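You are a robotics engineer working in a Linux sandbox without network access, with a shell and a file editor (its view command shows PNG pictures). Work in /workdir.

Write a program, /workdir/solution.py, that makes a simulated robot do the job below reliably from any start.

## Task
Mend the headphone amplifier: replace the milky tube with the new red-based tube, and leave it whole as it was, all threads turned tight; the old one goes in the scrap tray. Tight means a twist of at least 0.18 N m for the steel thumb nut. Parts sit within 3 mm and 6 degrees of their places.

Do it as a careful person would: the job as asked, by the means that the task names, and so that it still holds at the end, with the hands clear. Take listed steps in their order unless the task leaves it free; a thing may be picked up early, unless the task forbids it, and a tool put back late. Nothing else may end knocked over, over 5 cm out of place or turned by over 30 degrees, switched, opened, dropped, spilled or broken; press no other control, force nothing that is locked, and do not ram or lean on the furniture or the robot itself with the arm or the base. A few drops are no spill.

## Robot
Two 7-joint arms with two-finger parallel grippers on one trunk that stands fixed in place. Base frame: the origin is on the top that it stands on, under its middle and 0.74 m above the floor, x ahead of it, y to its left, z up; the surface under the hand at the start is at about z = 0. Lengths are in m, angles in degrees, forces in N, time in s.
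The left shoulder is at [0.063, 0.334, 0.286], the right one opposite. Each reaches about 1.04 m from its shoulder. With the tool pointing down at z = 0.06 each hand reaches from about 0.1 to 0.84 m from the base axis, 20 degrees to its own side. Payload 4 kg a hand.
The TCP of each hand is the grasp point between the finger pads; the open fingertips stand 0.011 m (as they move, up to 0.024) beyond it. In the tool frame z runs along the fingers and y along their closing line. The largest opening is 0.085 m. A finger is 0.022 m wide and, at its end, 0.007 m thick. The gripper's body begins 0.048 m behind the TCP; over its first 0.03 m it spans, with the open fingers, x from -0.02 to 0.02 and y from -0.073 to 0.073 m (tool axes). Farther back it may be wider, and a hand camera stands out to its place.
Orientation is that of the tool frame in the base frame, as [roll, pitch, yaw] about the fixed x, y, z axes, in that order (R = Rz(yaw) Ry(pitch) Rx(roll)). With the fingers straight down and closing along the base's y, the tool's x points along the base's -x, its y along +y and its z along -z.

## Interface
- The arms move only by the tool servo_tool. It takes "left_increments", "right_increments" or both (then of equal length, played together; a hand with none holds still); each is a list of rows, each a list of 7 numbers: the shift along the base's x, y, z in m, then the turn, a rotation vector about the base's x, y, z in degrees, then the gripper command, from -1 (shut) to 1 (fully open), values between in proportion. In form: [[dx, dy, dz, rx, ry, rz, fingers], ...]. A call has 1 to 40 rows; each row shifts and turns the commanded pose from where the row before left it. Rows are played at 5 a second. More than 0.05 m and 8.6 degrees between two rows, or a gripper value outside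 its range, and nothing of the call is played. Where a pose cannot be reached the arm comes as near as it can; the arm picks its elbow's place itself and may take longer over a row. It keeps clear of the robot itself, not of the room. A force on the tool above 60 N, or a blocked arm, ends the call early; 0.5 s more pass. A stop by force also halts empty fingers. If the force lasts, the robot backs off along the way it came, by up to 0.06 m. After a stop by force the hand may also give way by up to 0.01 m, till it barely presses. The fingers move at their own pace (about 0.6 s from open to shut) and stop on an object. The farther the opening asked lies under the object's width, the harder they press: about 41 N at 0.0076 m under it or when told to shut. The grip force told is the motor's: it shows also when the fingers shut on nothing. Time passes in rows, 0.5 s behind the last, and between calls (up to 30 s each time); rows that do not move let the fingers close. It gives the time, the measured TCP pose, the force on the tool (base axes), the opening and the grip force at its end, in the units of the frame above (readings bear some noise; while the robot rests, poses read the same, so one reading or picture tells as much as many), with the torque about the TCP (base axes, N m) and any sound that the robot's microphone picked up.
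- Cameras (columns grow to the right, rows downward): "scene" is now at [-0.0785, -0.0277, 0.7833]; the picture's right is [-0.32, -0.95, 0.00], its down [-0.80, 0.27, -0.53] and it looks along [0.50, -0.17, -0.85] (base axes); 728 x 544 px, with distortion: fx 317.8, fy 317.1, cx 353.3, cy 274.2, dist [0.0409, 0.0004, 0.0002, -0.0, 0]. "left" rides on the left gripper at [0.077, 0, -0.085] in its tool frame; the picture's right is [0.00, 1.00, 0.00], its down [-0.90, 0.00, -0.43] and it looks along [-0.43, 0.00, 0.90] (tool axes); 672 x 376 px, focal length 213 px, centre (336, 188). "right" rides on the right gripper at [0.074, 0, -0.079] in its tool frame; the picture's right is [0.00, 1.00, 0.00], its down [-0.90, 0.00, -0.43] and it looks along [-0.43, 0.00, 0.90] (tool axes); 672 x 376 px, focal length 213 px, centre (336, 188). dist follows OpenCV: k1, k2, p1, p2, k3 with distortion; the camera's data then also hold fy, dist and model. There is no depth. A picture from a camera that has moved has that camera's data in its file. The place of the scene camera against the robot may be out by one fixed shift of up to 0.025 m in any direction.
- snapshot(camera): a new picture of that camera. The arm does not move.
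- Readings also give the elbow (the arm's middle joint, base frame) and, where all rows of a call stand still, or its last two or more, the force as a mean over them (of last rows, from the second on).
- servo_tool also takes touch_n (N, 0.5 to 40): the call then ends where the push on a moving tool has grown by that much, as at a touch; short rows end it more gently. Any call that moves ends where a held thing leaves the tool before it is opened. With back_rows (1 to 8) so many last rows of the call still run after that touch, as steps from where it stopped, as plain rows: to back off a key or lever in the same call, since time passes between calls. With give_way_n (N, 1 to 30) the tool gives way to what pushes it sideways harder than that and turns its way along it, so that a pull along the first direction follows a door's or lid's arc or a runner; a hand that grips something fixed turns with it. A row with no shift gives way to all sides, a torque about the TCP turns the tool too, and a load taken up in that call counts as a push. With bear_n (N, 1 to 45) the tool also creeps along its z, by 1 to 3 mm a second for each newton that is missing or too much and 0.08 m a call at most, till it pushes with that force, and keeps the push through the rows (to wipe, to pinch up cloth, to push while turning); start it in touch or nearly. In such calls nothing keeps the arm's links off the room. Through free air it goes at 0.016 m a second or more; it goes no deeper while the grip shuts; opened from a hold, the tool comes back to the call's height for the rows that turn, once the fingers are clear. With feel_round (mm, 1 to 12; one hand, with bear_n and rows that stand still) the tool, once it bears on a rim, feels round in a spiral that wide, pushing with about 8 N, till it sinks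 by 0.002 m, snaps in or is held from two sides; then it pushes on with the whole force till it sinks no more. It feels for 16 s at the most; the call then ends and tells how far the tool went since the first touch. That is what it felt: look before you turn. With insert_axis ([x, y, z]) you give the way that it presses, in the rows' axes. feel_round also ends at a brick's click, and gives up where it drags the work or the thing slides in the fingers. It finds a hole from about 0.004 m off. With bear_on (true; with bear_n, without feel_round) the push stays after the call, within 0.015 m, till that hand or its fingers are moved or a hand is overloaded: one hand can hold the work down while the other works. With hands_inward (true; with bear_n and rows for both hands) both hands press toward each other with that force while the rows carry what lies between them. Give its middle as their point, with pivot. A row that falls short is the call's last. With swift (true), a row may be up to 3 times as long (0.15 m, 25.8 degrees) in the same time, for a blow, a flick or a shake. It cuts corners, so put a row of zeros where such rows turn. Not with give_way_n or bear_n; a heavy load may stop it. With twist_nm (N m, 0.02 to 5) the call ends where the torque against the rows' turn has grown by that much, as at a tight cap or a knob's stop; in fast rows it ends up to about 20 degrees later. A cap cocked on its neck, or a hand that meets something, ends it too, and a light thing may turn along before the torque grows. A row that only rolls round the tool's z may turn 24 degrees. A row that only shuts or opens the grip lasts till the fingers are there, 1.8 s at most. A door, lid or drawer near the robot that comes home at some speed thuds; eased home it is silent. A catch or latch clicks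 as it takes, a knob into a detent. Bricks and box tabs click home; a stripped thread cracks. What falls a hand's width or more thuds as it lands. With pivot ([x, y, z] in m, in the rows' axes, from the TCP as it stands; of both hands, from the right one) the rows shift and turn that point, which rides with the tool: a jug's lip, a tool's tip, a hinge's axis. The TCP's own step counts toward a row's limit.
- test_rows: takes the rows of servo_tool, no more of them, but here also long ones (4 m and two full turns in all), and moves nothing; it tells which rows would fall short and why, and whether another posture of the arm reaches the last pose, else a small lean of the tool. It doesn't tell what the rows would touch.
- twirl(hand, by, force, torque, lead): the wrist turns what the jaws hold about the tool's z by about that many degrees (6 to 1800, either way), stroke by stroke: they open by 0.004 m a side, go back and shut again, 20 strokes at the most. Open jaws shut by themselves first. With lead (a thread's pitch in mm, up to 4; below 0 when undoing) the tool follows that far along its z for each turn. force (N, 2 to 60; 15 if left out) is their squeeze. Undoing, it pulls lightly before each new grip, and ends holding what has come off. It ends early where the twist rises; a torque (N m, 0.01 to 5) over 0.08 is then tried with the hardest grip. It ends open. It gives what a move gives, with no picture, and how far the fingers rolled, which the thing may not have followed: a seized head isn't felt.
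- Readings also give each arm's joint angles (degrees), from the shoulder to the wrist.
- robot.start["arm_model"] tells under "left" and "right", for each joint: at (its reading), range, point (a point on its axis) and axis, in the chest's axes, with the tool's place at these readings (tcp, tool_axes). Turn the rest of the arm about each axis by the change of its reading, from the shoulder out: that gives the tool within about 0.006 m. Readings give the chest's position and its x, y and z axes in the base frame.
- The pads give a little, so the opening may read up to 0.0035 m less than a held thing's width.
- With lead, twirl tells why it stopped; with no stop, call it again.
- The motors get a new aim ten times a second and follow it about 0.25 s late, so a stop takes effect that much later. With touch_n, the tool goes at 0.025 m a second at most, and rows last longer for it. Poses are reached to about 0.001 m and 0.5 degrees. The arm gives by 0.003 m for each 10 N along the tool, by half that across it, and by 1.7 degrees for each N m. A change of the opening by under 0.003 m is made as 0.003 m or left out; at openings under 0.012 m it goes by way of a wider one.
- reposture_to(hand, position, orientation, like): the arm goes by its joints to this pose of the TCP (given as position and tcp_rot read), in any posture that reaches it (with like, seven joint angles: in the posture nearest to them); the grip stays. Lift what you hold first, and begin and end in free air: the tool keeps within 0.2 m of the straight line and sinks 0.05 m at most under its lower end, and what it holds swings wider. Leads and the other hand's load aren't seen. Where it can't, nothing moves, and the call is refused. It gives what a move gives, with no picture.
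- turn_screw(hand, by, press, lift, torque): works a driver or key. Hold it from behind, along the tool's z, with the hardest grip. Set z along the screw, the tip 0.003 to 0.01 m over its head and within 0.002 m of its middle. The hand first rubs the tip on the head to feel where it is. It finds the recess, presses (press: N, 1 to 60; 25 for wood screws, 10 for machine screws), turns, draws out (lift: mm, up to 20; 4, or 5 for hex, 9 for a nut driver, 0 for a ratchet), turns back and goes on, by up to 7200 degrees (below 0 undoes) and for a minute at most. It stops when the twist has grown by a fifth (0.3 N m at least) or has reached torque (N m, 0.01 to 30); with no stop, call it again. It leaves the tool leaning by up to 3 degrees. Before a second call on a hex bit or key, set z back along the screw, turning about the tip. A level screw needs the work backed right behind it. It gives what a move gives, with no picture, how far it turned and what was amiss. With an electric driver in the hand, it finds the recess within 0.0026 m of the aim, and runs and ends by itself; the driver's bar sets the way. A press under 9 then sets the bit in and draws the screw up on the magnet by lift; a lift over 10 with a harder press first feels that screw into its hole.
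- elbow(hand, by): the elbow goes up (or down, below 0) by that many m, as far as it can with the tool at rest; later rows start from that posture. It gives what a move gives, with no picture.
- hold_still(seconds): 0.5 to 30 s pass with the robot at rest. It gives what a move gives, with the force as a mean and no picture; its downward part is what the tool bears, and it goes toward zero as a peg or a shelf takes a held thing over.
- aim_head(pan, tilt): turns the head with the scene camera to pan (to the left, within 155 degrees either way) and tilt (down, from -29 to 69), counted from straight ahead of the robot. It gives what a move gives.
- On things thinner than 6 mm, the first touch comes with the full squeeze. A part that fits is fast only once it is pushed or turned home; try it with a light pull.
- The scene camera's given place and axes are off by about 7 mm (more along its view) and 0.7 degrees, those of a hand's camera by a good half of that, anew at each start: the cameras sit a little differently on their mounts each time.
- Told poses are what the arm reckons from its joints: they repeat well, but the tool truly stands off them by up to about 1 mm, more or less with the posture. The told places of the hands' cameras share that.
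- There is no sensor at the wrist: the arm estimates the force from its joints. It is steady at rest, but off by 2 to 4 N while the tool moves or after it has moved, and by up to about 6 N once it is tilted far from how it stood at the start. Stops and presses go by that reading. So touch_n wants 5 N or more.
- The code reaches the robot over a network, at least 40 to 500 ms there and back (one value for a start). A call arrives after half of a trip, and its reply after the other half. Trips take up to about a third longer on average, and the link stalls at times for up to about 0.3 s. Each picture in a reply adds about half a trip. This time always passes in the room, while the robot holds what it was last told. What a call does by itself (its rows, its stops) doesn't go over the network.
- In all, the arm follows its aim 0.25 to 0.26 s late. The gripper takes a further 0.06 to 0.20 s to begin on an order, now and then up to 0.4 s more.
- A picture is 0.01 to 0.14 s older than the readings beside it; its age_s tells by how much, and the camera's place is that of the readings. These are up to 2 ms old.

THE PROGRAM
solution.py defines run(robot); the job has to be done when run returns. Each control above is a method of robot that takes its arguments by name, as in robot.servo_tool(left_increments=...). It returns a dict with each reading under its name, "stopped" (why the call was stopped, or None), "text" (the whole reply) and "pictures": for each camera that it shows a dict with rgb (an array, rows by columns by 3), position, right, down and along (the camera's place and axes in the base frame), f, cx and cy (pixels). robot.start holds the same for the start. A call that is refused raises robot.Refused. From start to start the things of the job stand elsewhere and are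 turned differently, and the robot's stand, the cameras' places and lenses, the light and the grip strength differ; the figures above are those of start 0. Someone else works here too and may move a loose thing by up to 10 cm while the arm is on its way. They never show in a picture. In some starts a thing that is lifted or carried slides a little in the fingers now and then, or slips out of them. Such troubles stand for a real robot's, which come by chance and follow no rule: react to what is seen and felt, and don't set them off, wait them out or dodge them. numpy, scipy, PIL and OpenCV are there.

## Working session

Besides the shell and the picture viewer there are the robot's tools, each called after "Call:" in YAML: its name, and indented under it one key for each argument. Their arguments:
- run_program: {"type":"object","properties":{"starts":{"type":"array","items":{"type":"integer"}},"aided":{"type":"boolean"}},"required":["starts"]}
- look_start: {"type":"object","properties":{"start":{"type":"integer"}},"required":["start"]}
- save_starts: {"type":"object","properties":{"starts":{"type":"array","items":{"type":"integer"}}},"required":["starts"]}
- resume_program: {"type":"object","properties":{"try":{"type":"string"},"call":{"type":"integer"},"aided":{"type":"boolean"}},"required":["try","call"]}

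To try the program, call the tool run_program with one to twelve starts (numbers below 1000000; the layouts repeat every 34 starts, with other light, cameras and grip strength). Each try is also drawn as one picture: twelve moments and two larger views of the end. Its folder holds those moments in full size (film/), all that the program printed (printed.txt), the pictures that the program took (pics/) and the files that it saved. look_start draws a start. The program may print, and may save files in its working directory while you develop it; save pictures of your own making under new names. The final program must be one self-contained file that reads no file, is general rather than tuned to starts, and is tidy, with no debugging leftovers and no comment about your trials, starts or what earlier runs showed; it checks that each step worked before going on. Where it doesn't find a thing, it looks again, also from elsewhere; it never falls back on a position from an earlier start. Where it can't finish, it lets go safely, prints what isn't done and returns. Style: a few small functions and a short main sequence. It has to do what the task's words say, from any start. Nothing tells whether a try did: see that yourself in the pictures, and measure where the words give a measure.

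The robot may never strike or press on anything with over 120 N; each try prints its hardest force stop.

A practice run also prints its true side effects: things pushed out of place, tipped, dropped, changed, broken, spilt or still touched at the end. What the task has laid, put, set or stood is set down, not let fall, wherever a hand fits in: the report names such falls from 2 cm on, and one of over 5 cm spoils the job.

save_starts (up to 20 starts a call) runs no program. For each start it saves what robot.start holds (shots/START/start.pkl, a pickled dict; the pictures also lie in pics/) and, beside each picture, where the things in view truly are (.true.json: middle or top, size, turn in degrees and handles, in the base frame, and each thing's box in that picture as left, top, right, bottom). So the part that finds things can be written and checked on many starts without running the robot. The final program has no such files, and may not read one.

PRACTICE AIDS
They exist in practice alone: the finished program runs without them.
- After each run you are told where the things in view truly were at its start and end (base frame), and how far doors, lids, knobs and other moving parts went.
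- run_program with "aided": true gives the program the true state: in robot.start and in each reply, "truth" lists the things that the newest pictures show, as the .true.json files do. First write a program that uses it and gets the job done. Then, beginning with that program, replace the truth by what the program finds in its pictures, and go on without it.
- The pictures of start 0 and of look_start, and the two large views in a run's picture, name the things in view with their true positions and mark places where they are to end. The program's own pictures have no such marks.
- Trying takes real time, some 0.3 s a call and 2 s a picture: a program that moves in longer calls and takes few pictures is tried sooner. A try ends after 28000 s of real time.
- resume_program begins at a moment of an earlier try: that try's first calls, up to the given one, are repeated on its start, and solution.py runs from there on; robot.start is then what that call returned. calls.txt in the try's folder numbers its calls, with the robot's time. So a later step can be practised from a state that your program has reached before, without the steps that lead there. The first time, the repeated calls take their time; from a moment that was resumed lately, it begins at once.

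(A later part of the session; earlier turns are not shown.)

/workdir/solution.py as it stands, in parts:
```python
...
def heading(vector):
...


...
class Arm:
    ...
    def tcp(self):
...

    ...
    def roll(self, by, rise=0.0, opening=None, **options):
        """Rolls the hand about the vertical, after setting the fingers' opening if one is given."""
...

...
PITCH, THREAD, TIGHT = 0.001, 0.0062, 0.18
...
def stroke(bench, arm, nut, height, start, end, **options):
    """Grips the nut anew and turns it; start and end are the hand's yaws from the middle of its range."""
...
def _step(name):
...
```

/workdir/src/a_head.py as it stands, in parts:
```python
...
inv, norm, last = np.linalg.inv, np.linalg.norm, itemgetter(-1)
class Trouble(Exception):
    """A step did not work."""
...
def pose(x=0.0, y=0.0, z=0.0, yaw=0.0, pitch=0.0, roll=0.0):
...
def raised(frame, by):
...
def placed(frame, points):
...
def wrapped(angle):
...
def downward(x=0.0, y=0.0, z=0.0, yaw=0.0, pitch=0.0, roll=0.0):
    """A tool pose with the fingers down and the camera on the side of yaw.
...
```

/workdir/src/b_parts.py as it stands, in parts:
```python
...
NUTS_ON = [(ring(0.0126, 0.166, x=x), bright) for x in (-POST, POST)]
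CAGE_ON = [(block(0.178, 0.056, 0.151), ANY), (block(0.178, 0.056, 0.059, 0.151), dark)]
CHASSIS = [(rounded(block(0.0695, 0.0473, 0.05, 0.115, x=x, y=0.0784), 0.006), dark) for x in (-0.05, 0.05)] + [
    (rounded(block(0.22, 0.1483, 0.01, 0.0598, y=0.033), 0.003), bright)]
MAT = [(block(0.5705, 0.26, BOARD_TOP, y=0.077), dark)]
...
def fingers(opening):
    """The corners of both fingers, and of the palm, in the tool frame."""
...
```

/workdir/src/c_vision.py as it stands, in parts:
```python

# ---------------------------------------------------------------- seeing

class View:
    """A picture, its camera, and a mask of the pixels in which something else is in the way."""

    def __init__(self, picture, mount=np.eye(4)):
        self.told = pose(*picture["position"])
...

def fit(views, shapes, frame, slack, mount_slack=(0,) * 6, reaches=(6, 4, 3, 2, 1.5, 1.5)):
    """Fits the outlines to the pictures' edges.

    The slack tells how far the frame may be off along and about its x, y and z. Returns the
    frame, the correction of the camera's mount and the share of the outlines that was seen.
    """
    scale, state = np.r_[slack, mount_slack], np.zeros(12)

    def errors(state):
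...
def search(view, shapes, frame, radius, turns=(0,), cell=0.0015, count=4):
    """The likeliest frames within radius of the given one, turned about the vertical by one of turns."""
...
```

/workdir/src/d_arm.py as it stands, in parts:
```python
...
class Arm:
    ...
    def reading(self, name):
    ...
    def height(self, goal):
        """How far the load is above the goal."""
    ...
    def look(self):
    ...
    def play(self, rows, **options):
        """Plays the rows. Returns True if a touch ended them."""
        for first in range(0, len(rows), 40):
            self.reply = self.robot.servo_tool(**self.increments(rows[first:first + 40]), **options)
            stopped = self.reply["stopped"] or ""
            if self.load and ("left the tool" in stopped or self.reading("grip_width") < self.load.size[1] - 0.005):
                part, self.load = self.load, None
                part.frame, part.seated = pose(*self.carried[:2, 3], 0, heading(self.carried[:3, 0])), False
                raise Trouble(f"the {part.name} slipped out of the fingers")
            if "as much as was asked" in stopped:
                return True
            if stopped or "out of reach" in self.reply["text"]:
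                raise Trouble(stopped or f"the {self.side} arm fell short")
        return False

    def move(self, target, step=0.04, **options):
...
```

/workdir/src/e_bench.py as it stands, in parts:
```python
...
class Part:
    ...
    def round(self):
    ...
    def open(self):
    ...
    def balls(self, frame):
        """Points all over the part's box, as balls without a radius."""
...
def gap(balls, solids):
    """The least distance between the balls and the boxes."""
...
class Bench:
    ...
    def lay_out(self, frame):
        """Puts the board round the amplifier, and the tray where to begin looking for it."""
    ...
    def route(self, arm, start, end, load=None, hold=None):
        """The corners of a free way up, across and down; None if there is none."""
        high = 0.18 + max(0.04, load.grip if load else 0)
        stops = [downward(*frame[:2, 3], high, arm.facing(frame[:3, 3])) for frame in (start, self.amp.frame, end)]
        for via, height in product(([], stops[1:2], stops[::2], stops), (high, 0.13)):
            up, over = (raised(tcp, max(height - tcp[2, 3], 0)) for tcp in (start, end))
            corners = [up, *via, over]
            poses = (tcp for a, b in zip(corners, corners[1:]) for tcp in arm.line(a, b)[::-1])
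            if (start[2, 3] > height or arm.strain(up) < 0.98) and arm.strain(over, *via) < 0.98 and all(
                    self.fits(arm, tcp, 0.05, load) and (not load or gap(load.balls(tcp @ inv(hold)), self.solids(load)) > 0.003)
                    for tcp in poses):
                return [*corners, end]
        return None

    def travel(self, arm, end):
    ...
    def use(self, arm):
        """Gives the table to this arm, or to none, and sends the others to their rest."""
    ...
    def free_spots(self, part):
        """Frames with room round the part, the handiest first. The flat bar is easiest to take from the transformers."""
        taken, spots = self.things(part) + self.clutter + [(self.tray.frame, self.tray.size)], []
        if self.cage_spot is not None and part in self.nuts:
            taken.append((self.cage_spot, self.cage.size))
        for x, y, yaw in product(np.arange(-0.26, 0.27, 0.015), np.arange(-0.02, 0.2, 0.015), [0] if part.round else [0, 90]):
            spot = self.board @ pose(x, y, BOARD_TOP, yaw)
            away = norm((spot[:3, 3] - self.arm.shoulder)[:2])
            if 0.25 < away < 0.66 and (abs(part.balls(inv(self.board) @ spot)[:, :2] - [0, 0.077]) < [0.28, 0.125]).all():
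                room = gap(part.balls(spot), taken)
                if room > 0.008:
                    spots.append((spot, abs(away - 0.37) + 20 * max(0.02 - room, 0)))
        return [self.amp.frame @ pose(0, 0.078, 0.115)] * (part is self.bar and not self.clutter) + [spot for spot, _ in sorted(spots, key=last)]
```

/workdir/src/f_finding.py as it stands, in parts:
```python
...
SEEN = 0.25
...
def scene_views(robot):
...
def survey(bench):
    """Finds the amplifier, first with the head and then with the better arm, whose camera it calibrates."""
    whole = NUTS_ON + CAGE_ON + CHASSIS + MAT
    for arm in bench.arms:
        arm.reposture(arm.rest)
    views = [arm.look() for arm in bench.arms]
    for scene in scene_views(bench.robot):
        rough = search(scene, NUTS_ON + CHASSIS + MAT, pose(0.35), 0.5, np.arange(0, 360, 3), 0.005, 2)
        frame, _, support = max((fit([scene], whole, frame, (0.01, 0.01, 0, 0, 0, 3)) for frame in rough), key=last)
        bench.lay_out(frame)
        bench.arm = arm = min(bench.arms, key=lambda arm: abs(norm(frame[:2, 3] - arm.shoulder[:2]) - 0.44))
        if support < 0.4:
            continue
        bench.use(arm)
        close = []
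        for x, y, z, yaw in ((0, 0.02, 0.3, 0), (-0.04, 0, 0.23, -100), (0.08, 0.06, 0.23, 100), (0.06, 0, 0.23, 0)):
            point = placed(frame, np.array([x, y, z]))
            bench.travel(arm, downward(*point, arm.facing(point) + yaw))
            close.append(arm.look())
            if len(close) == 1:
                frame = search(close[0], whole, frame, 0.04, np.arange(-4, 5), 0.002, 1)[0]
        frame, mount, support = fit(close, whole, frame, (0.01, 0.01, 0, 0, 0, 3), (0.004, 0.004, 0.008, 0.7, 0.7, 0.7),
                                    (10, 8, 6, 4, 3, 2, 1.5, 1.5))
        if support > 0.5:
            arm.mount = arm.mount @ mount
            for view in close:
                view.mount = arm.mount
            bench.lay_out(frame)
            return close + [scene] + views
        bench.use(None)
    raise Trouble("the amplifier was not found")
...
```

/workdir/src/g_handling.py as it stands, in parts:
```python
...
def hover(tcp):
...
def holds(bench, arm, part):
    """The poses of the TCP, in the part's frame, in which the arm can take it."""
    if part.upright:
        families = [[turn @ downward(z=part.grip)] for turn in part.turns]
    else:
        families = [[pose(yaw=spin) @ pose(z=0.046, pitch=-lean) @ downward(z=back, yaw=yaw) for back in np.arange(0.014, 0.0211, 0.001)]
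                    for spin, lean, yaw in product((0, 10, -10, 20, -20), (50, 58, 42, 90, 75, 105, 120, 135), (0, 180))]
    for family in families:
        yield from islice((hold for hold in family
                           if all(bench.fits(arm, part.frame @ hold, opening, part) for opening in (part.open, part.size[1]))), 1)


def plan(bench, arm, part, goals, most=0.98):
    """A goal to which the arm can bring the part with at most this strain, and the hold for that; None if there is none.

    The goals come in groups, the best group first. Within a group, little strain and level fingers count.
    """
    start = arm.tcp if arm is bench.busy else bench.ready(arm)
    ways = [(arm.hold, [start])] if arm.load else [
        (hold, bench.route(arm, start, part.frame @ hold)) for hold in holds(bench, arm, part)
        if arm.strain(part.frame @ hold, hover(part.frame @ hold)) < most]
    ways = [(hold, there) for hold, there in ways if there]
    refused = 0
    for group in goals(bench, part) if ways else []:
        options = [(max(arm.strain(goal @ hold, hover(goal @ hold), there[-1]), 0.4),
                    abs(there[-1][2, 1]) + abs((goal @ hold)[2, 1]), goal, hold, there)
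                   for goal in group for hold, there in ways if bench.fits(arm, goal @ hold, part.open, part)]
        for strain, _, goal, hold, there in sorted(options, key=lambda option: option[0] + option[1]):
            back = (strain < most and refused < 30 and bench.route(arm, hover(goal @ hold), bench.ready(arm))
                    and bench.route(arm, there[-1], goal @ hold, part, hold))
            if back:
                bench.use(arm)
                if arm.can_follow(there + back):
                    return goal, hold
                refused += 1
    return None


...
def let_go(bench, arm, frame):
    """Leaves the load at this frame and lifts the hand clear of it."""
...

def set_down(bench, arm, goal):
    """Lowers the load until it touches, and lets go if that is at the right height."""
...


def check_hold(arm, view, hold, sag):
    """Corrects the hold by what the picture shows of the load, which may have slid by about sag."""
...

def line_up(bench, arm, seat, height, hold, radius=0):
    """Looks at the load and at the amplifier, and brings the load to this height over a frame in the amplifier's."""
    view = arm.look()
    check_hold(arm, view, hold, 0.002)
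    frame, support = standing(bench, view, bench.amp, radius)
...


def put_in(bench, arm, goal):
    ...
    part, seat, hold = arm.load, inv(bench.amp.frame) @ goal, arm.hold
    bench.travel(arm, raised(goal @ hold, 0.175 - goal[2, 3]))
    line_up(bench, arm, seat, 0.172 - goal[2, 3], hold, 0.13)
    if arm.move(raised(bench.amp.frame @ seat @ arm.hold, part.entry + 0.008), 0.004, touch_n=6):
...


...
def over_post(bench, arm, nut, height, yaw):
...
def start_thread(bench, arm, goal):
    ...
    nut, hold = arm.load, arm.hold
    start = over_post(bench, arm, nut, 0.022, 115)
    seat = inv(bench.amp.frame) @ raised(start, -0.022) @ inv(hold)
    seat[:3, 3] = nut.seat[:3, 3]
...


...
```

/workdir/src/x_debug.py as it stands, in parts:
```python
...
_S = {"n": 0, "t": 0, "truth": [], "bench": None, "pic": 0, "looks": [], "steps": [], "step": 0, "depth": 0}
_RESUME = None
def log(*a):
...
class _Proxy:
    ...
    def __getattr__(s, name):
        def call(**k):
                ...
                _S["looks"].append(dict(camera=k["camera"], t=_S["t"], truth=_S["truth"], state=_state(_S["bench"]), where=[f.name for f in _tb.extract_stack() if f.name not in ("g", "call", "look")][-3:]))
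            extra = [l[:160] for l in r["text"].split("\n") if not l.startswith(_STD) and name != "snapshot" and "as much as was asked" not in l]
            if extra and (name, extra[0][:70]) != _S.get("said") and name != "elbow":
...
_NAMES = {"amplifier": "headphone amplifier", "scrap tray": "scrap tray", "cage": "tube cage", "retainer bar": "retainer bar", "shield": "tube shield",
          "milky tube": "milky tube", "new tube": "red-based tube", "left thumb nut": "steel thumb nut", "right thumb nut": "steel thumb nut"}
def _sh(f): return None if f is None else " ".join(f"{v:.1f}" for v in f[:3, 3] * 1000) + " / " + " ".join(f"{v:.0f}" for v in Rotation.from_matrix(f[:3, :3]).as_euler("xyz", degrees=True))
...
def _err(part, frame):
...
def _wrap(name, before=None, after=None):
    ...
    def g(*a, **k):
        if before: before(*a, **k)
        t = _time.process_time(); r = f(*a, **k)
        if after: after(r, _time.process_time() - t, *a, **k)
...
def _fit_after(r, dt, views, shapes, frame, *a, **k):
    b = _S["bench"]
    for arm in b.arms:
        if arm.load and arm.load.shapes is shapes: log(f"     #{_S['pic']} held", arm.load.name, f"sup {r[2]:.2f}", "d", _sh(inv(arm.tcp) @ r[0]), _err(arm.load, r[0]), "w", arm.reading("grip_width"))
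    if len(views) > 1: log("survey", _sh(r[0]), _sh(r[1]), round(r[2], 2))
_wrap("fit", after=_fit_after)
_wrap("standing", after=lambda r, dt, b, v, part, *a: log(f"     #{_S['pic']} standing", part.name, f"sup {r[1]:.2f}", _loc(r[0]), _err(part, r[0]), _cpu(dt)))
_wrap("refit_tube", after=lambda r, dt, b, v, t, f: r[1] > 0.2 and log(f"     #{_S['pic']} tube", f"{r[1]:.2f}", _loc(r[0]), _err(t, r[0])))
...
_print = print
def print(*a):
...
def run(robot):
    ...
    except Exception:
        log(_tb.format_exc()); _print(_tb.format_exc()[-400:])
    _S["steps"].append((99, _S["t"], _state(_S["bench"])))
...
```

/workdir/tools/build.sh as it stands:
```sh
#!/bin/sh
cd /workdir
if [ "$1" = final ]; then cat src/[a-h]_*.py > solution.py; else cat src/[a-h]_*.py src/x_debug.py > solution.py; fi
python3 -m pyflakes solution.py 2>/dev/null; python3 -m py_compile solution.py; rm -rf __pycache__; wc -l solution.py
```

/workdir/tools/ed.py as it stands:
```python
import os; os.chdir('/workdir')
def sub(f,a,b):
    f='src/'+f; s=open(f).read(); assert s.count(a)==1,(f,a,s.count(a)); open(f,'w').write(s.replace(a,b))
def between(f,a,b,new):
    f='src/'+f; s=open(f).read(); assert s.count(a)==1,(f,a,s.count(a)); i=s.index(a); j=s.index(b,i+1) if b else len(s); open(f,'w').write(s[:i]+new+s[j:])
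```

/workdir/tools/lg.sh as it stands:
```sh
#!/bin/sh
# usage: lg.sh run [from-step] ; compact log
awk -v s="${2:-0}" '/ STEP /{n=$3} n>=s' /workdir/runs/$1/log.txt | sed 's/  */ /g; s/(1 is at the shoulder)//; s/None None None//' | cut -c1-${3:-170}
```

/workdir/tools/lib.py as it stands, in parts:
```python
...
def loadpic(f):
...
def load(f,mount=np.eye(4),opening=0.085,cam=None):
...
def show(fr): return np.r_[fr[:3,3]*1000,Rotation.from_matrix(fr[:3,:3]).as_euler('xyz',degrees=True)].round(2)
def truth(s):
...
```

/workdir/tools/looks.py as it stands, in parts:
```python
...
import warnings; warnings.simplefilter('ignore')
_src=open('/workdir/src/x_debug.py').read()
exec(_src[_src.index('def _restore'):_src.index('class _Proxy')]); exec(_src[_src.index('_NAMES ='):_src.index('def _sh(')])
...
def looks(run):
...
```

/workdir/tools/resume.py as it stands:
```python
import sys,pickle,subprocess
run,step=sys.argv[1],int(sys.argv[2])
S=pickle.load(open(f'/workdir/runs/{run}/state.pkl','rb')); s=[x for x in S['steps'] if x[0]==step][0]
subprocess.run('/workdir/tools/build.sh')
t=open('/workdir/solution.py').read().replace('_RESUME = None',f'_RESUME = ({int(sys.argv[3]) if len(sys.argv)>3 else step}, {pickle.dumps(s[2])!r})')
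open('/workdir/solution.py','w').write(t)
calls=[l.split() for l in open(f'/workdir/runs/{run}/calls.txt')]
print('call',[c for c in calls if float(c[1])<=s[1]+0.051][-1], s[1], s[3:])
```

View /tmp/o.png

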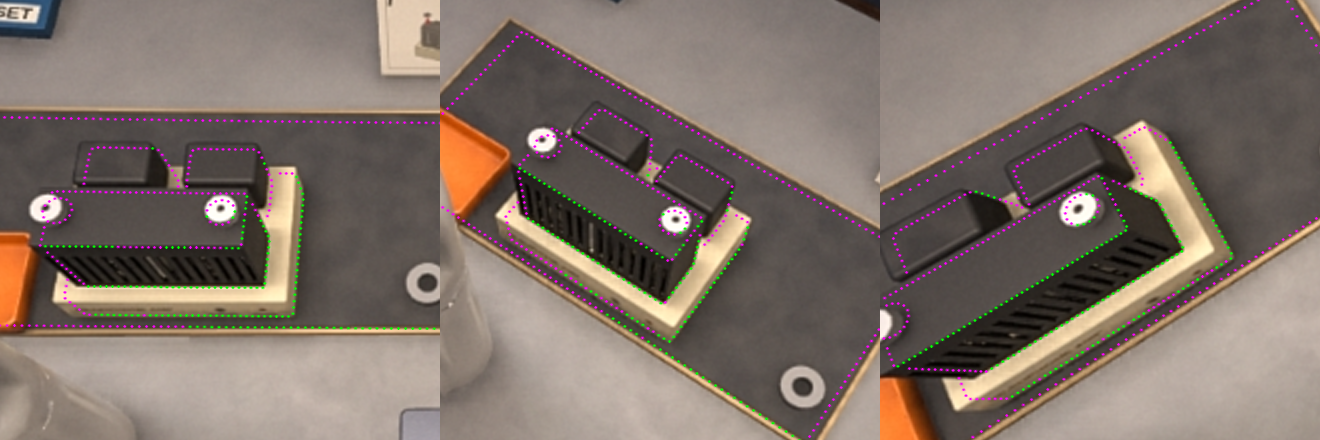

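```bash
cd /workdir && cat > /tmp/e3.py <<'E'
exec(open('/workdir/tools/ed.py').read())
sub('d_arm.py','''            if "as much as was asked" in stopped:''','''            if "asked" in stopped:''')
sub('d_arm.py','Returns True if a touch ended them.','Returns True if the touch or twist that was asked for ended them.')
between('f_finding.py','    for scene in scene_views(bench.robot):','        bench.use(arm)\n        close','''    for scene in scene_views(bench.robot):
        rough = search(scene, NUTS_ON + CHASSIS + MAT, pose(0.35), 0.5, np.arange(0, 360, 3), 0.005, 3)
        rough, _, support = max((fit([scene], whole, raised(frame, rise), (0.02, 0.02, 0.02, 0, 0, 3), reaches=FAR)
                                 for frame in rough for rise in (-0.02, 0.02)), key=last)
        if support < 0.4:
            continue
        bench.lay_out(frame := raised(rough, -rough[2, 3]))
        bench.arm = arm = min(bench.arms, key=lambda arm: abs(norm(frame[:2, 3] - arm.shoulder[:2]) - 0.44))
''')
sub('f_finding.py','search(close[0], whole, frame, 0.04,','search(close[0], whole, frame, 0.06,')
sub('f_finding.py','''(0.004, 0.004, 0.008, 0.7, 0.7, 0.7),
                                    (10, 8, 6, 4, 3, 2, 1.5, 1.5))''','''(0.004, 0.004, 0.008, 0.7, 0.7, 0.7), FAR)''')
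sub('f_finding.py','''            bench.lay_out(frame)
            return''','''            scene.told = frame @ inv(rough) @ scene.told
            bench.lay_out(frame)
            return''')
sub('c_vision.py','reaches=(6, 4, 3, 2, 1.5, 1.5)','reaches=NEAR')
sub('c_vision.py','''# ---------------------------------------------------------------- seeing

''','''# ---------------------------------------------------------------- seeing

NEAR, FAR = (6, 4, 3, 2, 1.5, 1.5), (10, 8, 6, 4, 3, 2, 1.5, 1.5)


''')
sub('e_bench.py','high = 0.18 + max(0.04, load.grip if load else 0)','high = max(0.22, 0.195 + load.grip if load else 0)')
sub('e_bench.py','''        return [self.amp.frame @ pose(0, 0.078, 0.115)] * (part is self.bar and not self.clutter) + [''','''        shelf = self.amp.frame @ pose(0, 0.078, 0.115)
        return [shelf] * bool(part is self.bar and gap(part.balls(shelf), taken) > 0) + [''')
sub('g_handling.py','''[[turn @ downward(z=part.grip)] for turn''','''[[turn @ downward(z=part.grip + more) for more in (0, 0.001)] for turn''')
between('g_handling.py','def set_down(','def line_up(','''def check_hold(arm, view, hold, sag=0.002):
    """Corrects the hold by what the picture shows of the load, which may have slid down in the fingers."""
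    part, found = arm.load, []
    for slide in np.arange(0, min(part.size[2], 0.027), 0.005) if sag else [0]:
        frame, _, support = fit([view], part.shapes, raised(arm.tcp @ inv(hold), -slide), (0.002, 0.002, sag, 0, 0, 0 if part.round else 1))
        found.append((frame, support - 0.12 * (slide > 0)))
    frame, support = max(found, key=last)
    if support > SEEN:
        arm.hold = inv(frame) @ arm.tcp
    part.frame = arm.carried


def set_down(bench, arm, goal):
    """Lowers the load until it touches, and lets go if that is at the right height."""
    part, hold = arm.load, arm.hold
    bench.travel(arm, hover(goal @ hold))
    for allowed in (0.006, 0.012):
        touched = arm.move(raised(goal @ hold, -0.012), 0.004, touch_n=6)
        if arm.height(goal) > allowed:
            check_hold(arm, arm.look(), hold)
        if touched and arm.height(goal) < allowed:
            return let_go(bench, arm, raised(arm.carried, -arm.height(goal)))
    bench.clutter.append((goal, part.size))
    raise Trouble(f"the {part.name} does not come to rest where it should")


''')
sub('g_handling.py','check_hold(arm, view, hold, 0.002)','check_hold(arm, view, hold)')
sub('g_handling.py','''    bench.travel(arm, raised(goal @ hold, 0.175 - goal[2, 3]))
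    line_up(bench, arm, seat, 0.172 - goal[2, 3], hold, 0.13)''','''    bench.travel(arm, raised(goal @ hold, 0.195 - goal[2, 3]))
    line_up(bench, arm, seat, 0.175 - goal[2, 3], hold, 0.13)''')
sub('g_handling.py','''    start = over_post(bench, arm, nut, 0.022, 115)
    seat = inv(bench.amp.frame) @ raised(start, -0.022) @ inv(hold)''','''    start = over_post(bench, arm, nut, 0.028, 115)
    seat = inv(bench.amp.frame) @ start @ inv(hold)''')
sub('x_debug.py','''            extra = [l[:160]''','''            b = _S["bench"]; arm = b and b.busy
            if arm and arm.load and arm.hold is not None and f"{arm.side}_position" in r:
                c = placed(pose(*r[f"{arm.side}_position"], *r[f"{arm.side}_tcp_rot"][::-1]) @ inv(arm.hold), np.array([0, 0, arm.load.size[2] / 2]))
                ts = [t for t in r.get("truth", []) if t["name"] == _NAMES[arm.load.name] and "centre" in t]
                if ts:
                    t = min(ts, key=lambda t: norm(t["centre"] - c)); d = (t["centre"] - c) * 1000
                    if norm(d - _S.get("d", 0)) > 3 and _S.get("dn", 0) < 400:
                        _S["d"], _S["dn"] = d, _S.get("dn", 0) + 1; log("   slide", name, arm.load.name, d.round(), "tilt", t["tilt"], "z", round(c[2], 3))
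            else: _S["d"] = 0
            extra = [l[:160]''')
sub('x_debug.py','''"as much as was asked" not in l''','''"asked" not in l''')
between('x_debug.py','    for arm in b.arms:\n        if arm.load and arm.load.shapes is shapes','    if len(views) > 1','')
sub('x_debug.py','''_wrap("fit", after=_fit_after)''','''_wrap("fit", after=_fit_after)
_wrap("check_hold", after=lambda r, dt, arm, *a: log(f"     #{_S['pic']} held", arm.load.name, "d", _sh(inv(arm.hold)), _err(arm.load, arm.carried), "w", arm.reading("grip_width")))''')
E
python3 /tmp/e3.py && tools/build.sh && cat > /tmp/v3.py <<'E'
exec(open('/workdir/tools/looks.py').read())
whole = NUTS_ON + CAGE_ON + CHASSIS + MAT
seen=set()
for d in sorted(glob.glob('/workdir/runs/0*_start*'))[::-1]:
    k=int(d.split('start')[1]); fs=[f for f in sorted(glob.glob(d+'/pics/*_scene.png')) if '/000_' not in f]
    if k in seen or not fs or not os.path.exists(f'/workdir/shots/{k}'): continue
    seen.add(k); v=View(loadpic(fs[0])); c=truth(k)['tube cage']
    rough = search(v, NUTS_ON + CHASSIS + MAT, pose(0.35), 0.5, np.arange(0, 360, 3), 0.005, 3)
    r=sorted([fit([v], whole, raised(f,z), (0.02, 0.02, 0.02, 0, 0, 3),reaches=FAR) for f in rough for z in (-0.02,0.02)],key=last)
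    f=r[-1][0]; print(k,(show(f)[:3]-np.r_[c['centre'][:2],0]*1000).round().tolist(),round(wrapped(show(f)[5]-c['yaw']),1),[round(float(x[2]),2) for x in r[::-1][:3]],end=' | ')
E
sed -i '1a import os' /tmp/v3.py; python3 /tmp/v3.py; python3 tools/resume.py 029_start5 6
```

```text
1267 solution.py
5 [-0.0, 6.0, 8.0] 0.7 [0.84, 0.84, 0.48] | 4 [-1.0, 20.0, -1.0] 0.7 [0.77, 0.77, 0.45] | 3 [-17.0, -7.0, 2.0] 0.1 [0.81, 0.8, 0.46] | 10 [-10.0, 19.0, 35.0] 0.1 [0.74, 0.74, 0.35] | 1 [-3.0, 10.0, 8.0] 0.1 [0.87, 0.87, 0.49] | 0 [-3.0, 11.0, 6.0] -0.3 [0.8, 0.8, 0.43] | 2 [0.0, 18.0, 17.0] -0.3 [0.84, 0.84, 0.5] | 9 [-8.0, 14.0, 4.0] 0.2 [0.8, 0.8, 0.47] | 8 [-6.0, -5.0, 9.0] -0.4 [0.77, 0.76, 0.23] | 30 [20.0, 14.0, -1.0] 0.4 [0.81, 0.8, 0.46] | 18 [14.0, 12.0, 10.0] -0.4 [0.86, 0.85, 0.44] | 15 [5.0, -3.0, 8.0] 0.1 [0.81, 0.8, 0.42] | 14 [3.0, 12.0, 14.0] -0.4 [0.86, 0.86, 0.46] | 11 [10.0, 10.0, 7.0] 1.0 [0.86, 0.86, 0.45] | 17 [-2.0, -9.0, -3.0] -0.8 [0.85, 0.84, 0.2] | 1267 solution.py
call ['189', '445.6', 's', 'servo_tool'] 445.6 (190,)
```

```bash
cd /workdir && cat > /tmp/e4.py <<'E'
exec(open('/workdir/tools/ed.py').read())
sub('f_finding.py','''max((fit([scene], whole, raised(frame, rise), (0.02, 0.02, 0.02, 0, 0, 3), reaches=FAR)
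                                 for frame in rough for rise in (-0.02, 0.02)), key=last)
        if support < 0.4:''','''max((fit([scene], whole, frame, (0.02, 0.02, 0.02, 0, 0, 3), reaches=FAR) for frame in rough), key=last)
        if support < 0.5:''')
E
python3 /tmp/e4.py; python3 tools/resume.py 029_start5 6
```

```text
1266 solution.py
call ['189', '445.6', 's', 'servo_tool'] 445.6 (190,)
```

Call:
resume_program:
  try: "029_start5"
  call: 189
  aided: true

```text
start 5: the program ran to its end; ended at 446 s after 0 calls; force stops 0; side effects: none; picture: runs/030_start5/film.png
truly, at the start (base frame, m): tube shield middle [0.183, -0.1, 0.097], turned -90.0 degrees; tube cage middle [0.183, -0.1, 0.105], turned -90.0 degrees; output tube middle [0.183, -0.058, 0.096], turned -90.0 degrees; steel thumb nut middle [0.183, -0.028, 0.158], turned -90.0 degrees; steel thumb nut middle [0.183, -0.172, 0.158], turned -90.0 degrees; scrap top [0.175, 0.118, 0.014], turned -90.0 degrees; amp leaflet middle [0.538, -0.54, 0.133], turned -90.0 degrees; blue tape carton middle [0.565, 0.16, 0.009], turned -93.0 degrees; yellow band t-shirt middle [0.273, -0.665, 0.035], its own corners (two of the hem, then the upper outer ends) [[0.193, -0.659, 0.002], [0.272, -0.639, 0.001], [0.291, -0.763, 0.001], [0.213, -0.592, 0.003]], the middle of its top edge [0.366, -0.717, 0.002], 18% lying open; headphone amplifier middle [0.215, -0.1, 0.085], turned -90.0 degrees; black project board middle [0.26, -0.1, 0.011], turned -90.0 degrees
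truly, at the end (base frame, m): tube shield middle [0.182, -0.101, 0.097], turned -90.0 degrees; tube cage middle [0.182, -0.101, 0.105], turned -90.0 degrees; red-based tube middle [0.358, 0.115, 0.046], turned 140.0 degrees; steel thumb nut middle [0.313, 0.054, 0.018], turned 165.0 degrees; steel thumb nut middle [0.298, 0.115, 0.018], turned -14.0 degrees; scrap top [0.175, 0.118, 0.014], turned -90.0 degrees; scrap tray middle [0.175, 0.118, 0.023], turned -90.0 degrees; headphone amplifier middle [0.214, -0.101, 0.085], turned -90.0 degrees; black project board middle [0.26, -0.1, 0.011], turned -90.0 degrees; blue tape carton middle [0.565, 0.16, 0.009], turned -93.0 degrees; yellow band t-shirt middle [0.273, -0.665, 0.035], its own corners (two of the hem, then the upper outer ends) [[0.193, -0.659, 0.002], [0.272, -0.639, 0.001], [0.291, -0.763, 0.001], [0.213, -0.592, 0.003]], the middle of its top edge [0.366, -0.717, 0.002], 18% lying open; red tape carton middle [0.57, 0.32, 0.009], turned -86.0 degrees; small brown tray middle [0.098, -0.768, 0.009], turned -90.0 degrees; orange cloth middle [0.31, 0.534, 0.018], its own corners [[0.297, 0.542, 0.001], [0.24, 0.448, 0.002], [0.333, 0.529, 0.003], [0.354, 0.663, -0.001]], 29% lying open
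at) or (None, None)
                         ~~~~^^^^^^^^^^^^^^^^^^^^^^^^^^^^^^^^^^^^^^^^^^
  File "solution.py", line 1214, in g
    t = _time.process_time(); r = f(*a, **k)
                                  ~^^^^^^^^^
  File "solution.py", line 869, in plan
    start = arm.tcp if arm is bench.busy else bench.ready(arm)
            ^^^^^^^
AttributeError: 'NoneType' object has no attribute 'tcp'

end 3 cpu 1
```

```bash
cd /workdir && cat > /tmp/e5.py <<'E'
exec(open('/workdir/tools/ed.py').read())
sub('x_debug.py','''        if before: before(*a, **k)
''','''        if _RESUME and _S["step"] < _RESUME[0]: return None
        if before: before(*a, **k)
''')
sub('x_debug.py','_print(_tb.format_exc()[-400:])','_print(_tb.format_exc()[-200:])')
E
python3 /tmp/e5.py; python3 tools/resume.py 029_start5 6
```

```text
1267 solution.py
call ['189', '445.6', 's', 'servo_tool'] 445.6 (190,)
```

Call:
resume_program:
  try: "029_start5"
  call: 189
  aided: true

```text
start 5: the program ran to its end; ended at 1049 s after 353 calls; force stops 0; side effects: none; picture: runs/031_start5/film.png
truly, at the start (base frame, m): tube shield middle [0.183, -0.1, 0.097], turned -90.0 degrees; tube cage middle [0.183, -0.1, 0.105], turned -90.0 degrees; output tube middle [0.183, -0.058, 0.096], turned -90.0 degrees; steel thumb nut middle [0.183, -0.028, 0.158], turned -90.0 degrees; steel thumb nut middle [0.183, -0.172, 0.158], turned -90.0 degrees; scrap top [0.175, 0.118, 0.014], turned -90.0 degrees; amp leaflet middle [0.538, -0.54, 0.133], turned -90.0 degrees; blue tape carton middle [0.565, 0.16, 0.009], turned -93.0 degrees; yellow band t-shirt middle [0.273, -0.665, 0.035], its own corners (two of the hem, then the upper outer ends) [[0.193, -0.659, 0.002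], [0.272, -0.639, 0.001], [0.291, -0.763, 0.001], [0.213, -0.592, 0.003]], the middle of its top edge [0.366, -0.717, 0.002], 18% lying open; headphone amplifier middle [0.215, -0.1, 0.085], turned -90.0 degrees; black project board middle [0.26, -0.1, 0.011], turned -90.0 degrees
truly, at the end (base frame, m): tube shield middle [0.181, -0.099, 0.097], turned -90.0 degrees; tube cage middle [0.181, -0.099, 0.105], turned -90.0 degrees; steel thumb nut middle [0.182, -0.027, 0.158], turned 145.0 degrees; steel thumb nut middle [0.181, -0.171, 0.158], turned 84.0 degrees; milky tube middle [0.187, 0.116, 0.028], turned 123.0 degrees; scrap top [0.175, 0.118, 0.014], turned -90.0 degrees; yellow band t-shirt middle [0.273, -0.665, 0.035], its own corners (two of the hem, then the upper outer ends) [[0.193, -0.659, 0.002], [0.272, -0.639, 0.001], [0.291, -0.763, 0.001], [0.213, -0.592, 0.003]], the middle of its top edge [0.366, -0.717, 0.002], 18% lying open; blue patch plug middle [0.02, 0.607, 0.006], turned 0.0 degrees; small brown tray middle [0.098, -0.768, 0.009], turned -90.0 degrees; orange patch lead middle [0.07, 0.563, 0.003]; blue patch plug middle [-0.02, 0.607, 0.006], turned 0.0 degrees; blue patch lead middle [0.0, 0.507, 0.003]; orange patch plug middle [0.05, 0.463, 0.006], turned 0.0 degrees; orange cloth middle [0.31, 0.534, 0.018], its own corners [[0.297, 0.542, 0.001], [0.24, 0.448, 0.002], [0.333, 0.529, 0.003], [0.354, 0.663, -0.001]], 29% lying open; white patch lead middle [-0.07, 0.562, 0.003]; white patch plug middle [-0.05, 0.463, 0.006], turned 0.0 degrees
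end 18 cpu 36
```

```bash
cd /workdir && tools/lg.sh 031_start5 6 140 | grep -v "standing\|plan \|took\| tube 0\|let go\|push False"
```

```text
[0] STEP 6 transfer cage
[475] push True from 114.8 161.7 100.7 / 0 0 0 to 114.5 161.9 10.0 / -0 -0 0 F [0.5 0.8 0.7]
[478] STEP 7 transfer retainer bar
[502] push True from 0.3 78.4 195.1 / -0 0 0 to -0.2 78.0 114.0 / -0 0 -0 F [0. 1.4 2.8]
[505] STEP 8 transfer shield
[532] push True from -95.6 161.4 100.7 / -0 0 90 to -95.1 162.0 10.0 / 0 -0 90 F [-1.1 1. 1.5]
[535] STEP 9 find scrap tray
[539] STEP 10 transfer milky tube
[554] ! servo_tool ['heard: pop'] [0.1797, -0.1009, 0.1475] [0.6, -0.4, -2.7] 0.026
[568] push True from -204.6 -30.4 112.2 / 0 52 120 to -204.3 -30.5 19.5 / 0 52 120 F [2.3 0.6 0.5]
[579] STEP 11 transfer new tube
[590] #18 held new tube d 0.4 0.4 61.7 / -180 0 0 err [-1.3 -0.9 -0.5] tilt 1 w 0.026
[599] #19 held new tube d 1.2 -0.1 61.3 / -180 0 0 err [0.3 0.6 0.2] tilt 1 w 0.026
[609] #20 held new tube d 0.3 0.8 62.1 / -180 0 0 err [-0.5 1.4 -0.1] tilt 1 w 0.026
[613] push True from 0.2 -0.1 76.5 / 0 -0 0 to 0.3 0.3 68.3 / -0 -0 0 F [0.1 0.1 0.3]
[614] #21 held new tube d 0.6 1.2 61.2 / -180 0 0 err [-1.2 1.2 0.1] w 0.026
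[617] ! servo_tool ['heard: snap'] [0.1813, -0.1, 0.122] [0.8, -0.8, -6.9] 0.026
[617] push True from -0.1 0.1 78.6 / -0 -0 0 to -0.9 0.7 60.8 / 0 0 -0 F [ 0.8 -0.8 -6.9]
[620] STEP 12 transfer shield
[633] #25 held shield d 0.3 1.2 73.0 / 180 0 0 err [-0.6 -0.8 -0. ] w 0.038
[641] #26 held shield d 0.2 0.6 74.1 / 180 0 0 err [-0.3 0.3 -0.3] w 0.038
[649] #27 held shield d -1.3 0.7 74.7 / 180 0 0 err [-0.1 2.3 -1.8] w 0.038
[650] slide servo_tool shield [ 0. -2. 2.] tilt 0 z 0.132
[653] push True from -0.5 -0.3 93.9 / -0 0 -0 to -0.1 0.1 67.1 / 0 -0 0 F [0.7 0. 0.7]
[654] #28 held shield d 0.3 0.8 73.2 / 180 0 0 err [-0.8 0.8 -0.2] w 0.038
[659] push True from -0.3 0.1 77.5 / 0 -0 0 to -0.4 -0.1 58.9 / 0 -0 0 F [0.9 0.7 1.7]
[662] STEP 13 transfer retainer bar
[671] #32 held retainer bar d -0.1 0.6 25.2 / 180 -0 0 err [-0.6 -1.1 1. ] yaw -0.3 w 0.018
[676] #33 held retainer bar d -0.6 -0.1 27.0 / 180 -0 0 err [-0.3 -0. -0.8] yaw -0.3 w 0.018
[679] #34 held retainer bar d -0.3 0.4 25.9 / 180 -0 0 err [-0.3 -0.5 -0.7] yaw -0.3 w 0.018
[684] push True from -0.0 0.3 167.1 / -0 0 0 to 0.2 -0.1 138.5 / 0 -0 -0 F [ 1.2 -0.5 1.3]
[686] STEP 14 transfer cage
[703] #38 held cage d 0.6 0.9 86.2 / 180 0 0 err [-0.4 -0.2 -0. ] yaw -0.1 w 0.056
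[710] #39 held cage d 0.2 0.4 85.8 / 180 0 0 err [-0.4 0.3 0.6] yaw -0.4 w 0.056
[718] #40 held cage d 0.9 1.0 86.7 / 180 0 0 err [-0.9 -0.3 -0.2] yaw -0.5 w 0.056
[723] push True from 0.3 -0.0 78.3 / -0 -1 0 to 0.3 0.2 58.7 / 0 0 0 F [ 0.6 0.4 -0.5]
[725] STEP 15 transfer left thumb nut
[737] #44 held left thumb nut d -0.6 0.6 25.9 / -180 -0 90 err [-0.8 -0.2 -0.5] tilt 2 w 0.0252
[744] #45 held left thumb nut d -0.8 0.4 26.2 / -180 -0 90 err [-0.4 -0.7 -0.8] tilt 2 w 0.0252
[748] push True from -72.1 0.4 166.8 / 0 1 44 to -71.9 -0.3 156.3 / 0 1 44 F [-0.1 -0.5 1.9]
[753] free? False 0.1818 [ -0.9 -1.7 -12.9]
[756] STEP 16 tighten left thumb nut
[766] PRINT twist 1 False [-0.27 -0.09 -0.08] 36.5
[771] PRINT twist [-0.11 -0.07 -0.03 -0.14 -0.13 -0.07] [ 3.8 0.8 -0.3] 34.8
[780] PRINT twist 2 False [-0.07 -0.17 -0.04] 35.3
[785] PRINT twist [ 0.03 -0.06 -0.04 0.01 -0.14 0.04] [ 2.9 -0.2 -0.8] 34.8
[795] PRINT twist 3 True [ 0.12 0.1 -0.07] -32.7
[800] PRINT twist [-0.08 -0.05 0. -0.05 -0.07 -0.22] [-1. 0.5 0. ] 35.3
[810] PRINT twist 4 False [ 0.1 0.08 -0.07] 53.1
[817] PRINT twist 5 False [ 0.16 0.02 -0.04] 53.2
[828] PRINT twist 6 True [ 0.04 -0.06 0. ] 53.4
[833] PRINT twist [-0.17 -0.04 -0.12 -0.05 -0.07 0.09] [ 0.7 1.6 -0.7] 34.9
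[843] PRINT twist 7 False [-0.03 -0.16 -0.12] 41.2
[852] PRINT twist 8 False [-0.11 0.02 -0.07] 41.8
[859] PRINT twist 9 False [-0.09 -0.01 -0.25] 41.1
[866] PRINT twist 10 False [ 0.05 -0.17 -0.23] 41.1
[872] PRINT twist 11 True [-0.1 0.06 -0.36] -0.6
[878] PRINT twist [ 0.27 0.2 -0.02 -0.02 -0.02 0.04] [1.4 3.6 0. ] 34.9
[884] PRINT twist 12 True [-0.19 0.04 -0.25] -42.6
[891] PRINT twist [0.14 0.14 0.04 0.31 0.01 0.13] [-0.9 -0.2 -3.7] 34.2
[894] STEP 17 transfer right thumb nut
[907] #49 held right thumb nut d 0.2 0.4 25.4 / 180 0 -0 err [-0.8 -0.7 -0.5] w 0.0252
[918] #50 held right thumb nut d -0.7 0.3 25.2 / 180 0 -0 err [ 0.5 -0.1 -0.1] tilt 1 w 0.0252
[922] push True from 72.2 0.3 167.7 / -1 -0 129 to 72.6 0.1 157.1 / -1 -0 129 F [0.1 0.6 1.7]
[926] free? False 0.1814 [ 0.3 -1.1 -9.5]
[930] STEP 18 tighten right thumb nut
[938] PRINT twist 1 False [-0.08 -0.14 -0.06] 39.8
[944] PRINT twist [ 0.03 0.02 -0.15 -0.16 -0.11 -0.08] [0.1 0.2 1.4] 34.5
[952] PRINT twist 2 False [-0.06 0.01 -0.03] 39.9
[957] PRINT twist [ 0.07 -0.14 0.06 0.05 -0.02 -0.01] [ 0.3 0.8 -0.2] 35.1
[970] PRINT twist 3 False [0.08 0.12 0. ] 40.2
[980] PRINT twist 4 False [ 0. -0.11 -0.04] 40.2
[987] PRINT twist 5 False [-0.1 0.04 -0.17] 39.4
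[995] PRINT twist 6 False [-0.35 0.06 -0.1 ] 39.8
[1003] PRINT twist 7 False [-0.15 0.06 -0.27] 39.4
[1010] PRINT twist 8 False [-0.12 0.13 -0.01] 40.1
[1017] PRINT twist 9 False [-0.12 0.16 -0.05] 39.5
[1024] PRINT twist 10 False [-0.28 -0.1 -0.07] 39.9
[1031] PRINT twist 11 True [-0.26 0.31 -0.07] -30.7
[1037] PRINT twist [0.19 0.37 0.32 0.08 0.05 0.33] [-0.4 0.9 -0.3] 35.6
[1039] PRINT Done: the new tube is in, both thumb nuts are tight and the milky tube lies in the scrap tray.
```

```bash
cd /workdir && python3 tools/resume.py 031_start5 18 && cat >> solution.py <<'E'

def _nut(arm):
    ts=[t for t in arm.reply["truth"] if t["name"]=="steel thumb nut"]
    t=min(ts,key=lambda t:norm(t["centre"]-arm.tcp[:3,3])); return t["yaw"]
def _steps(arm,n,by,tag):
    out=[]; h0=heading(arm.tcp[:3,0])
    for _ in range(n):
        arm.roll(by,opening=0.0); out.append(f"{wrapped(heading(arm.tcp[:3,0])-h0):.0f}:{_nut(arm):.0f}:{arm.reading('ft_torque')[2]:.2f}")
    log(tag,*out)
def _exp(bench,nut):
    arm=bench.arm; arm.look()
    for count in range(1,12):
        s=stroke(bench,arm,nut,max(THREAD-count*PITCH/2,0),100,-80,twist_nm=0.25); log(count,s,_nut(arm))
    stroke(bench,arm,nut,0,100,99); _steps(arm,16,-6,"more")
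    _steps(arm,24,4,"undo"); _steps(arm,36,-4,"again")
    for tq in (0.2,0.3,0.6):
        stroke(bench,arm,nut,0,-40,60); log("undone",_nut(arm)); arm.load=None
        arm.reply=bench.robot.twirl(hand=arm.side,by=180,force=30,torque=tq,lead=1); log("twirl",tq,_nut(arm),arm.reply["stopped"]); arm.opening=nut.open
    arm.reply=bench.robot.twirl(hand=arm.side,by=180,force=30,torque=0.25,lead=1); log("twirl",_nut(arm),arm.reply["stopped"])
    stroke(bench,arm,nut,0,-40,60); log("undone",_nut(arm))
    for k in range(4):
        s=stroke(bench,arm,nut,0,100,-80,twist_nm=0.25); log("stroke",s,_nut(arm))
    let_go(bench,arm,nut.frame)
tighten=_exp; _step("tighten")
E
sed -i 's/l\[:160\]/l[:400]/' solution.py; tail -3 runs/031_start5/calls.txt; head -2 runs/031_start5/calls.txt
```

```text
1267 solution.py
call ['487', '929.6', 's', 'servo_tool'] 929.6 (299,)
540 1039.2 s servo_tool
541 1041.0 s servo_tool
542 1048.8 s reposture_to
1 7.9 s reposture_to
2 16.9 s reposture_to
```

Call:
resume_program:
  try: "031_start5"
  call: 487
  aided: true

```text
start 5: the program ran to its end; ended at 945 s after 6 calls; force stops 1, the hardest at 83 N; side effects: none; picture: runs/032_start5/film.png
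truly, at the start (base frame, m): tube shield middle [0.183, -0.1, 0.097], turned -90.0 degrees; tube cage middle [0.183, -0.1, 0.105], turned -90.0 degrees; output tube middle [0.183, -0.058, 0.096], turned -90.0 degrees; steel thumb nut middle [0.183, -0.028, 0.158], turned -90.0 degrees; steel thumb nut middle [0.183, -0.172, 0.158], turned -90.0 degrees; scrap top [0.175, 0.118, 0.014], turned -90.0 degrees; amp leaflet middle [0.538, -0.54, 0.133], turned -90.0 degrees; blue tape carton middle [0.565, 0.16, 0.009], turned -93.0 degrees; yellow band t-shirt middle [0.273, -0.665, 0.035], its own corners (two of the hem, then the upper outer ends) [[0.193, -0.659, 0.002], [0.272, -0.639, 0.001], [0.291, -0.763, 0.001], [0.213, -0.592, 0.003]], the middle of its top edge [0.366, -0.717, 0.002], 18% lying open; headphone amplifier middle [0.215, -0.1, 0.085], turned -90.0 degrees; black project board middle [0.26, -0.1, 0.011], turned -90.0 degrees
truly, at the end (base frame, m): tube shield middle [0.172, -0.102, 0.099], turned -94.0 degrees; retainer bar middle [0.175, -0.103, 0.142], turned -94.0 degrees; tube cage middle [0.168, -0.107, 0.113], turned -95.0 degrees; output tube middle [0.177, -0.06, 0.096], turned -94.0 degrees; output tube middle [0.172, -0.144, 0.096], turned -94.0 degrees; red-based tube middle [0.358, 0.115, 0.046], turned 140.0 degrees; steel thumb nut middle [0.313, 0.054, 0.018], turned 165.0 degrees; steel thumb nut middle [0.298, 0.114, 0.018], turned -14.0 degrees; scrap top [0.175, 0.117, 0.014], turned -90.0 degrees; yellow band t-shirt middle [0.273, -0.665, 0.035], its own corners (two of the hem, then the upper outer ends) [[0.193, -0.659, 0.002], [0.272, -0.639, 0.001], [0.291, -0.763, 0.001], [0.213, -0.592, 0.003]], the middle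 of its top edge [0.366, -0.717, 0.002], 18% lying open; blue patch plug middle [0.02, 0.607, 0.006], turned 0.0 degrees; small brown tray middle [0.098, -0.768, 0.009], turned -90.0 degrees; orange patch lead middle [0.07, 0.563, 0.003]; blue patch plug middle [-0.02, 0.607, 0.006], turned 0.0 degrees; blue patch lead middle [0.0, 0.507, 0.003]; orange patch plug middle [0.05, 0.463, 0.006], turned 0.0 degrees
Not done: the left arm fell short
end 18 cpu 1
```

```bash
cd /workdir && tools/lg.sh 032_start5 6 700
```

```text
[0] STEP 18 tighten right thumb nut
[926] ! servo_tool ['left hand out of reach, approached as far as the arm can: row 1 (row 1: the arm would meet the other arm; short by 0.0 m and 17.0 degrees)', 'stops so far: 1, the hardest at 83 N'] [0.0922, -0.2287, 0.1492] [0.0, 1.0, 0.4] 0.044
[926] PRINT Not done: the left arm fell short
[928] ! servo_tool ['stops so far: 1, the hardest at 83 N'] [0.093, -0.2286, 0.2186] [0.6, 0.2, 0.0] 0.044
[944] ! reposture_to ['stops so far: 1, the hardest at 83 N'] [0.1197, 0.6598, 0.3597] [0.9, 0.5, 0.0] 0.044
```

```bash
cd /workdir && sed -n '/^def _nut(arm)/,$p' solution.py > /tmp/exp.py && python3 tools/resume.py 029_start3 16 && (echo; cat /tmp/exp.py) >> solution.py && sed -i 's/l\[:160\]/l[:400]/' solution.py
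```

```text
1267 solution.py
call ['390', '693.4', 's', 'servo_tool'] 693.4 (391,)
```

Call:
resume_program:
  try: "029_start3"
  call: 390
  aided: true

```text
start 3: the program ran to its end; ended at 1289 s after 322 calls; force stops 0; side effects: none; picture: runs/033_start3/film.png
truly, at the start (base frame, m): tube shield middle [0.183, -0.1, 0.097], turned -90.0 degrees; tube cage middle [0.183, -0.1, 0.105], turned -90.0 degrees; red-based tube middle [0.087, -0.117, 0.014], turned 140.0 degrees; steel thumb nut middle [0.183, -0.028, 0.158], turned -90.0 degrees; steel thumb nut middle [0.183, -0.172, 0.158], turned -90.0 degrees; scrap top [0.175, 0.118, 0.014], turned -90.0 degrees; amp leaflet middle [0.518, -0.476, 0.133], turned -92.0 degrees; blue tape carton middle [0.565, 0.16, 0.009], turned -93.0 degrees; red tape carton middle [0.57, 0.32, 0.009], turned -86.0 degrees; yellow band t-shirt middle [0.273, -0.665, 0.035], its own corners (two of the hem, then the upper outer ends) [[0.193, -0.659, 0.002], [0.272, -0.639, 0.001], [0.291, -0.763, 0.001], [0.213, -0.592, 0.003]], the middle of its top edge [0.366, -0.717, 0.002], 18% lying open; headphone amplifier middle [0.215, -0.1, 0.085], turned -90.0 degrees
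truly, at the end (base frame, m): tube shield middle [0.183, -0.101, 0.097], turned -89.0 degrees; tube cage middle [0.183, -0.101, 0.105], turned -89.0 degrees; steel thumb nut middle [0.181, -0.028, 0.158], turned -62.0 degrees; steel thumb nut middle [0.183, -0.172, 0.158], turned 87.0 degrees; milky tube middle [0.19, 0.098, 0.028], turned 32.0 degrees; scrap top [0.175, 0.117, 0.014], turned -90.0 degrees; yellow band t-shirt middle [0.273, -0.665, 0.035], its own corners (two of the hem, then the upper outer ends) [[0.193, -0.659, 0.002], [0.272, -0.639, 0.001], [0.291, -0.763, 0.001], [0.213, -0.592, 0.003]], the middle of its top edge [0.366, -0.717, 0.002], 18% lying open; purple patch plug middle [0.16, 0.607, 0.006], turned 0.0 degrees; small brown tray middle [0.098, -0.768, 0.009], turned -90.0 degrees; blue patch plug middle [0.02, 0.607, 0.006], turned 0.0 degrees; orange patch lead middle [0.07, 0.563, 0.003]; blue patch plug middle [-0.02, 0.607, 0.006], turned 0.0 degrees; blue patch lead middle [0.0, 0.507, 0.003]; orange patch plug middle [0.05, 0.463, 0.006], turned 0.0 degrees; orange cloth middle [0.31, 0.534, 0.018], its own corners [[0.297, 0.542, 0.001], [0.24, 0.448, 0.002], [0.333, 0.529, 0.003], [0.354, 0.663, -0.001]], 29% lying open; white patch lead middle [-0.07, 0.562, 0.003]
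end 18 cpu 5
```

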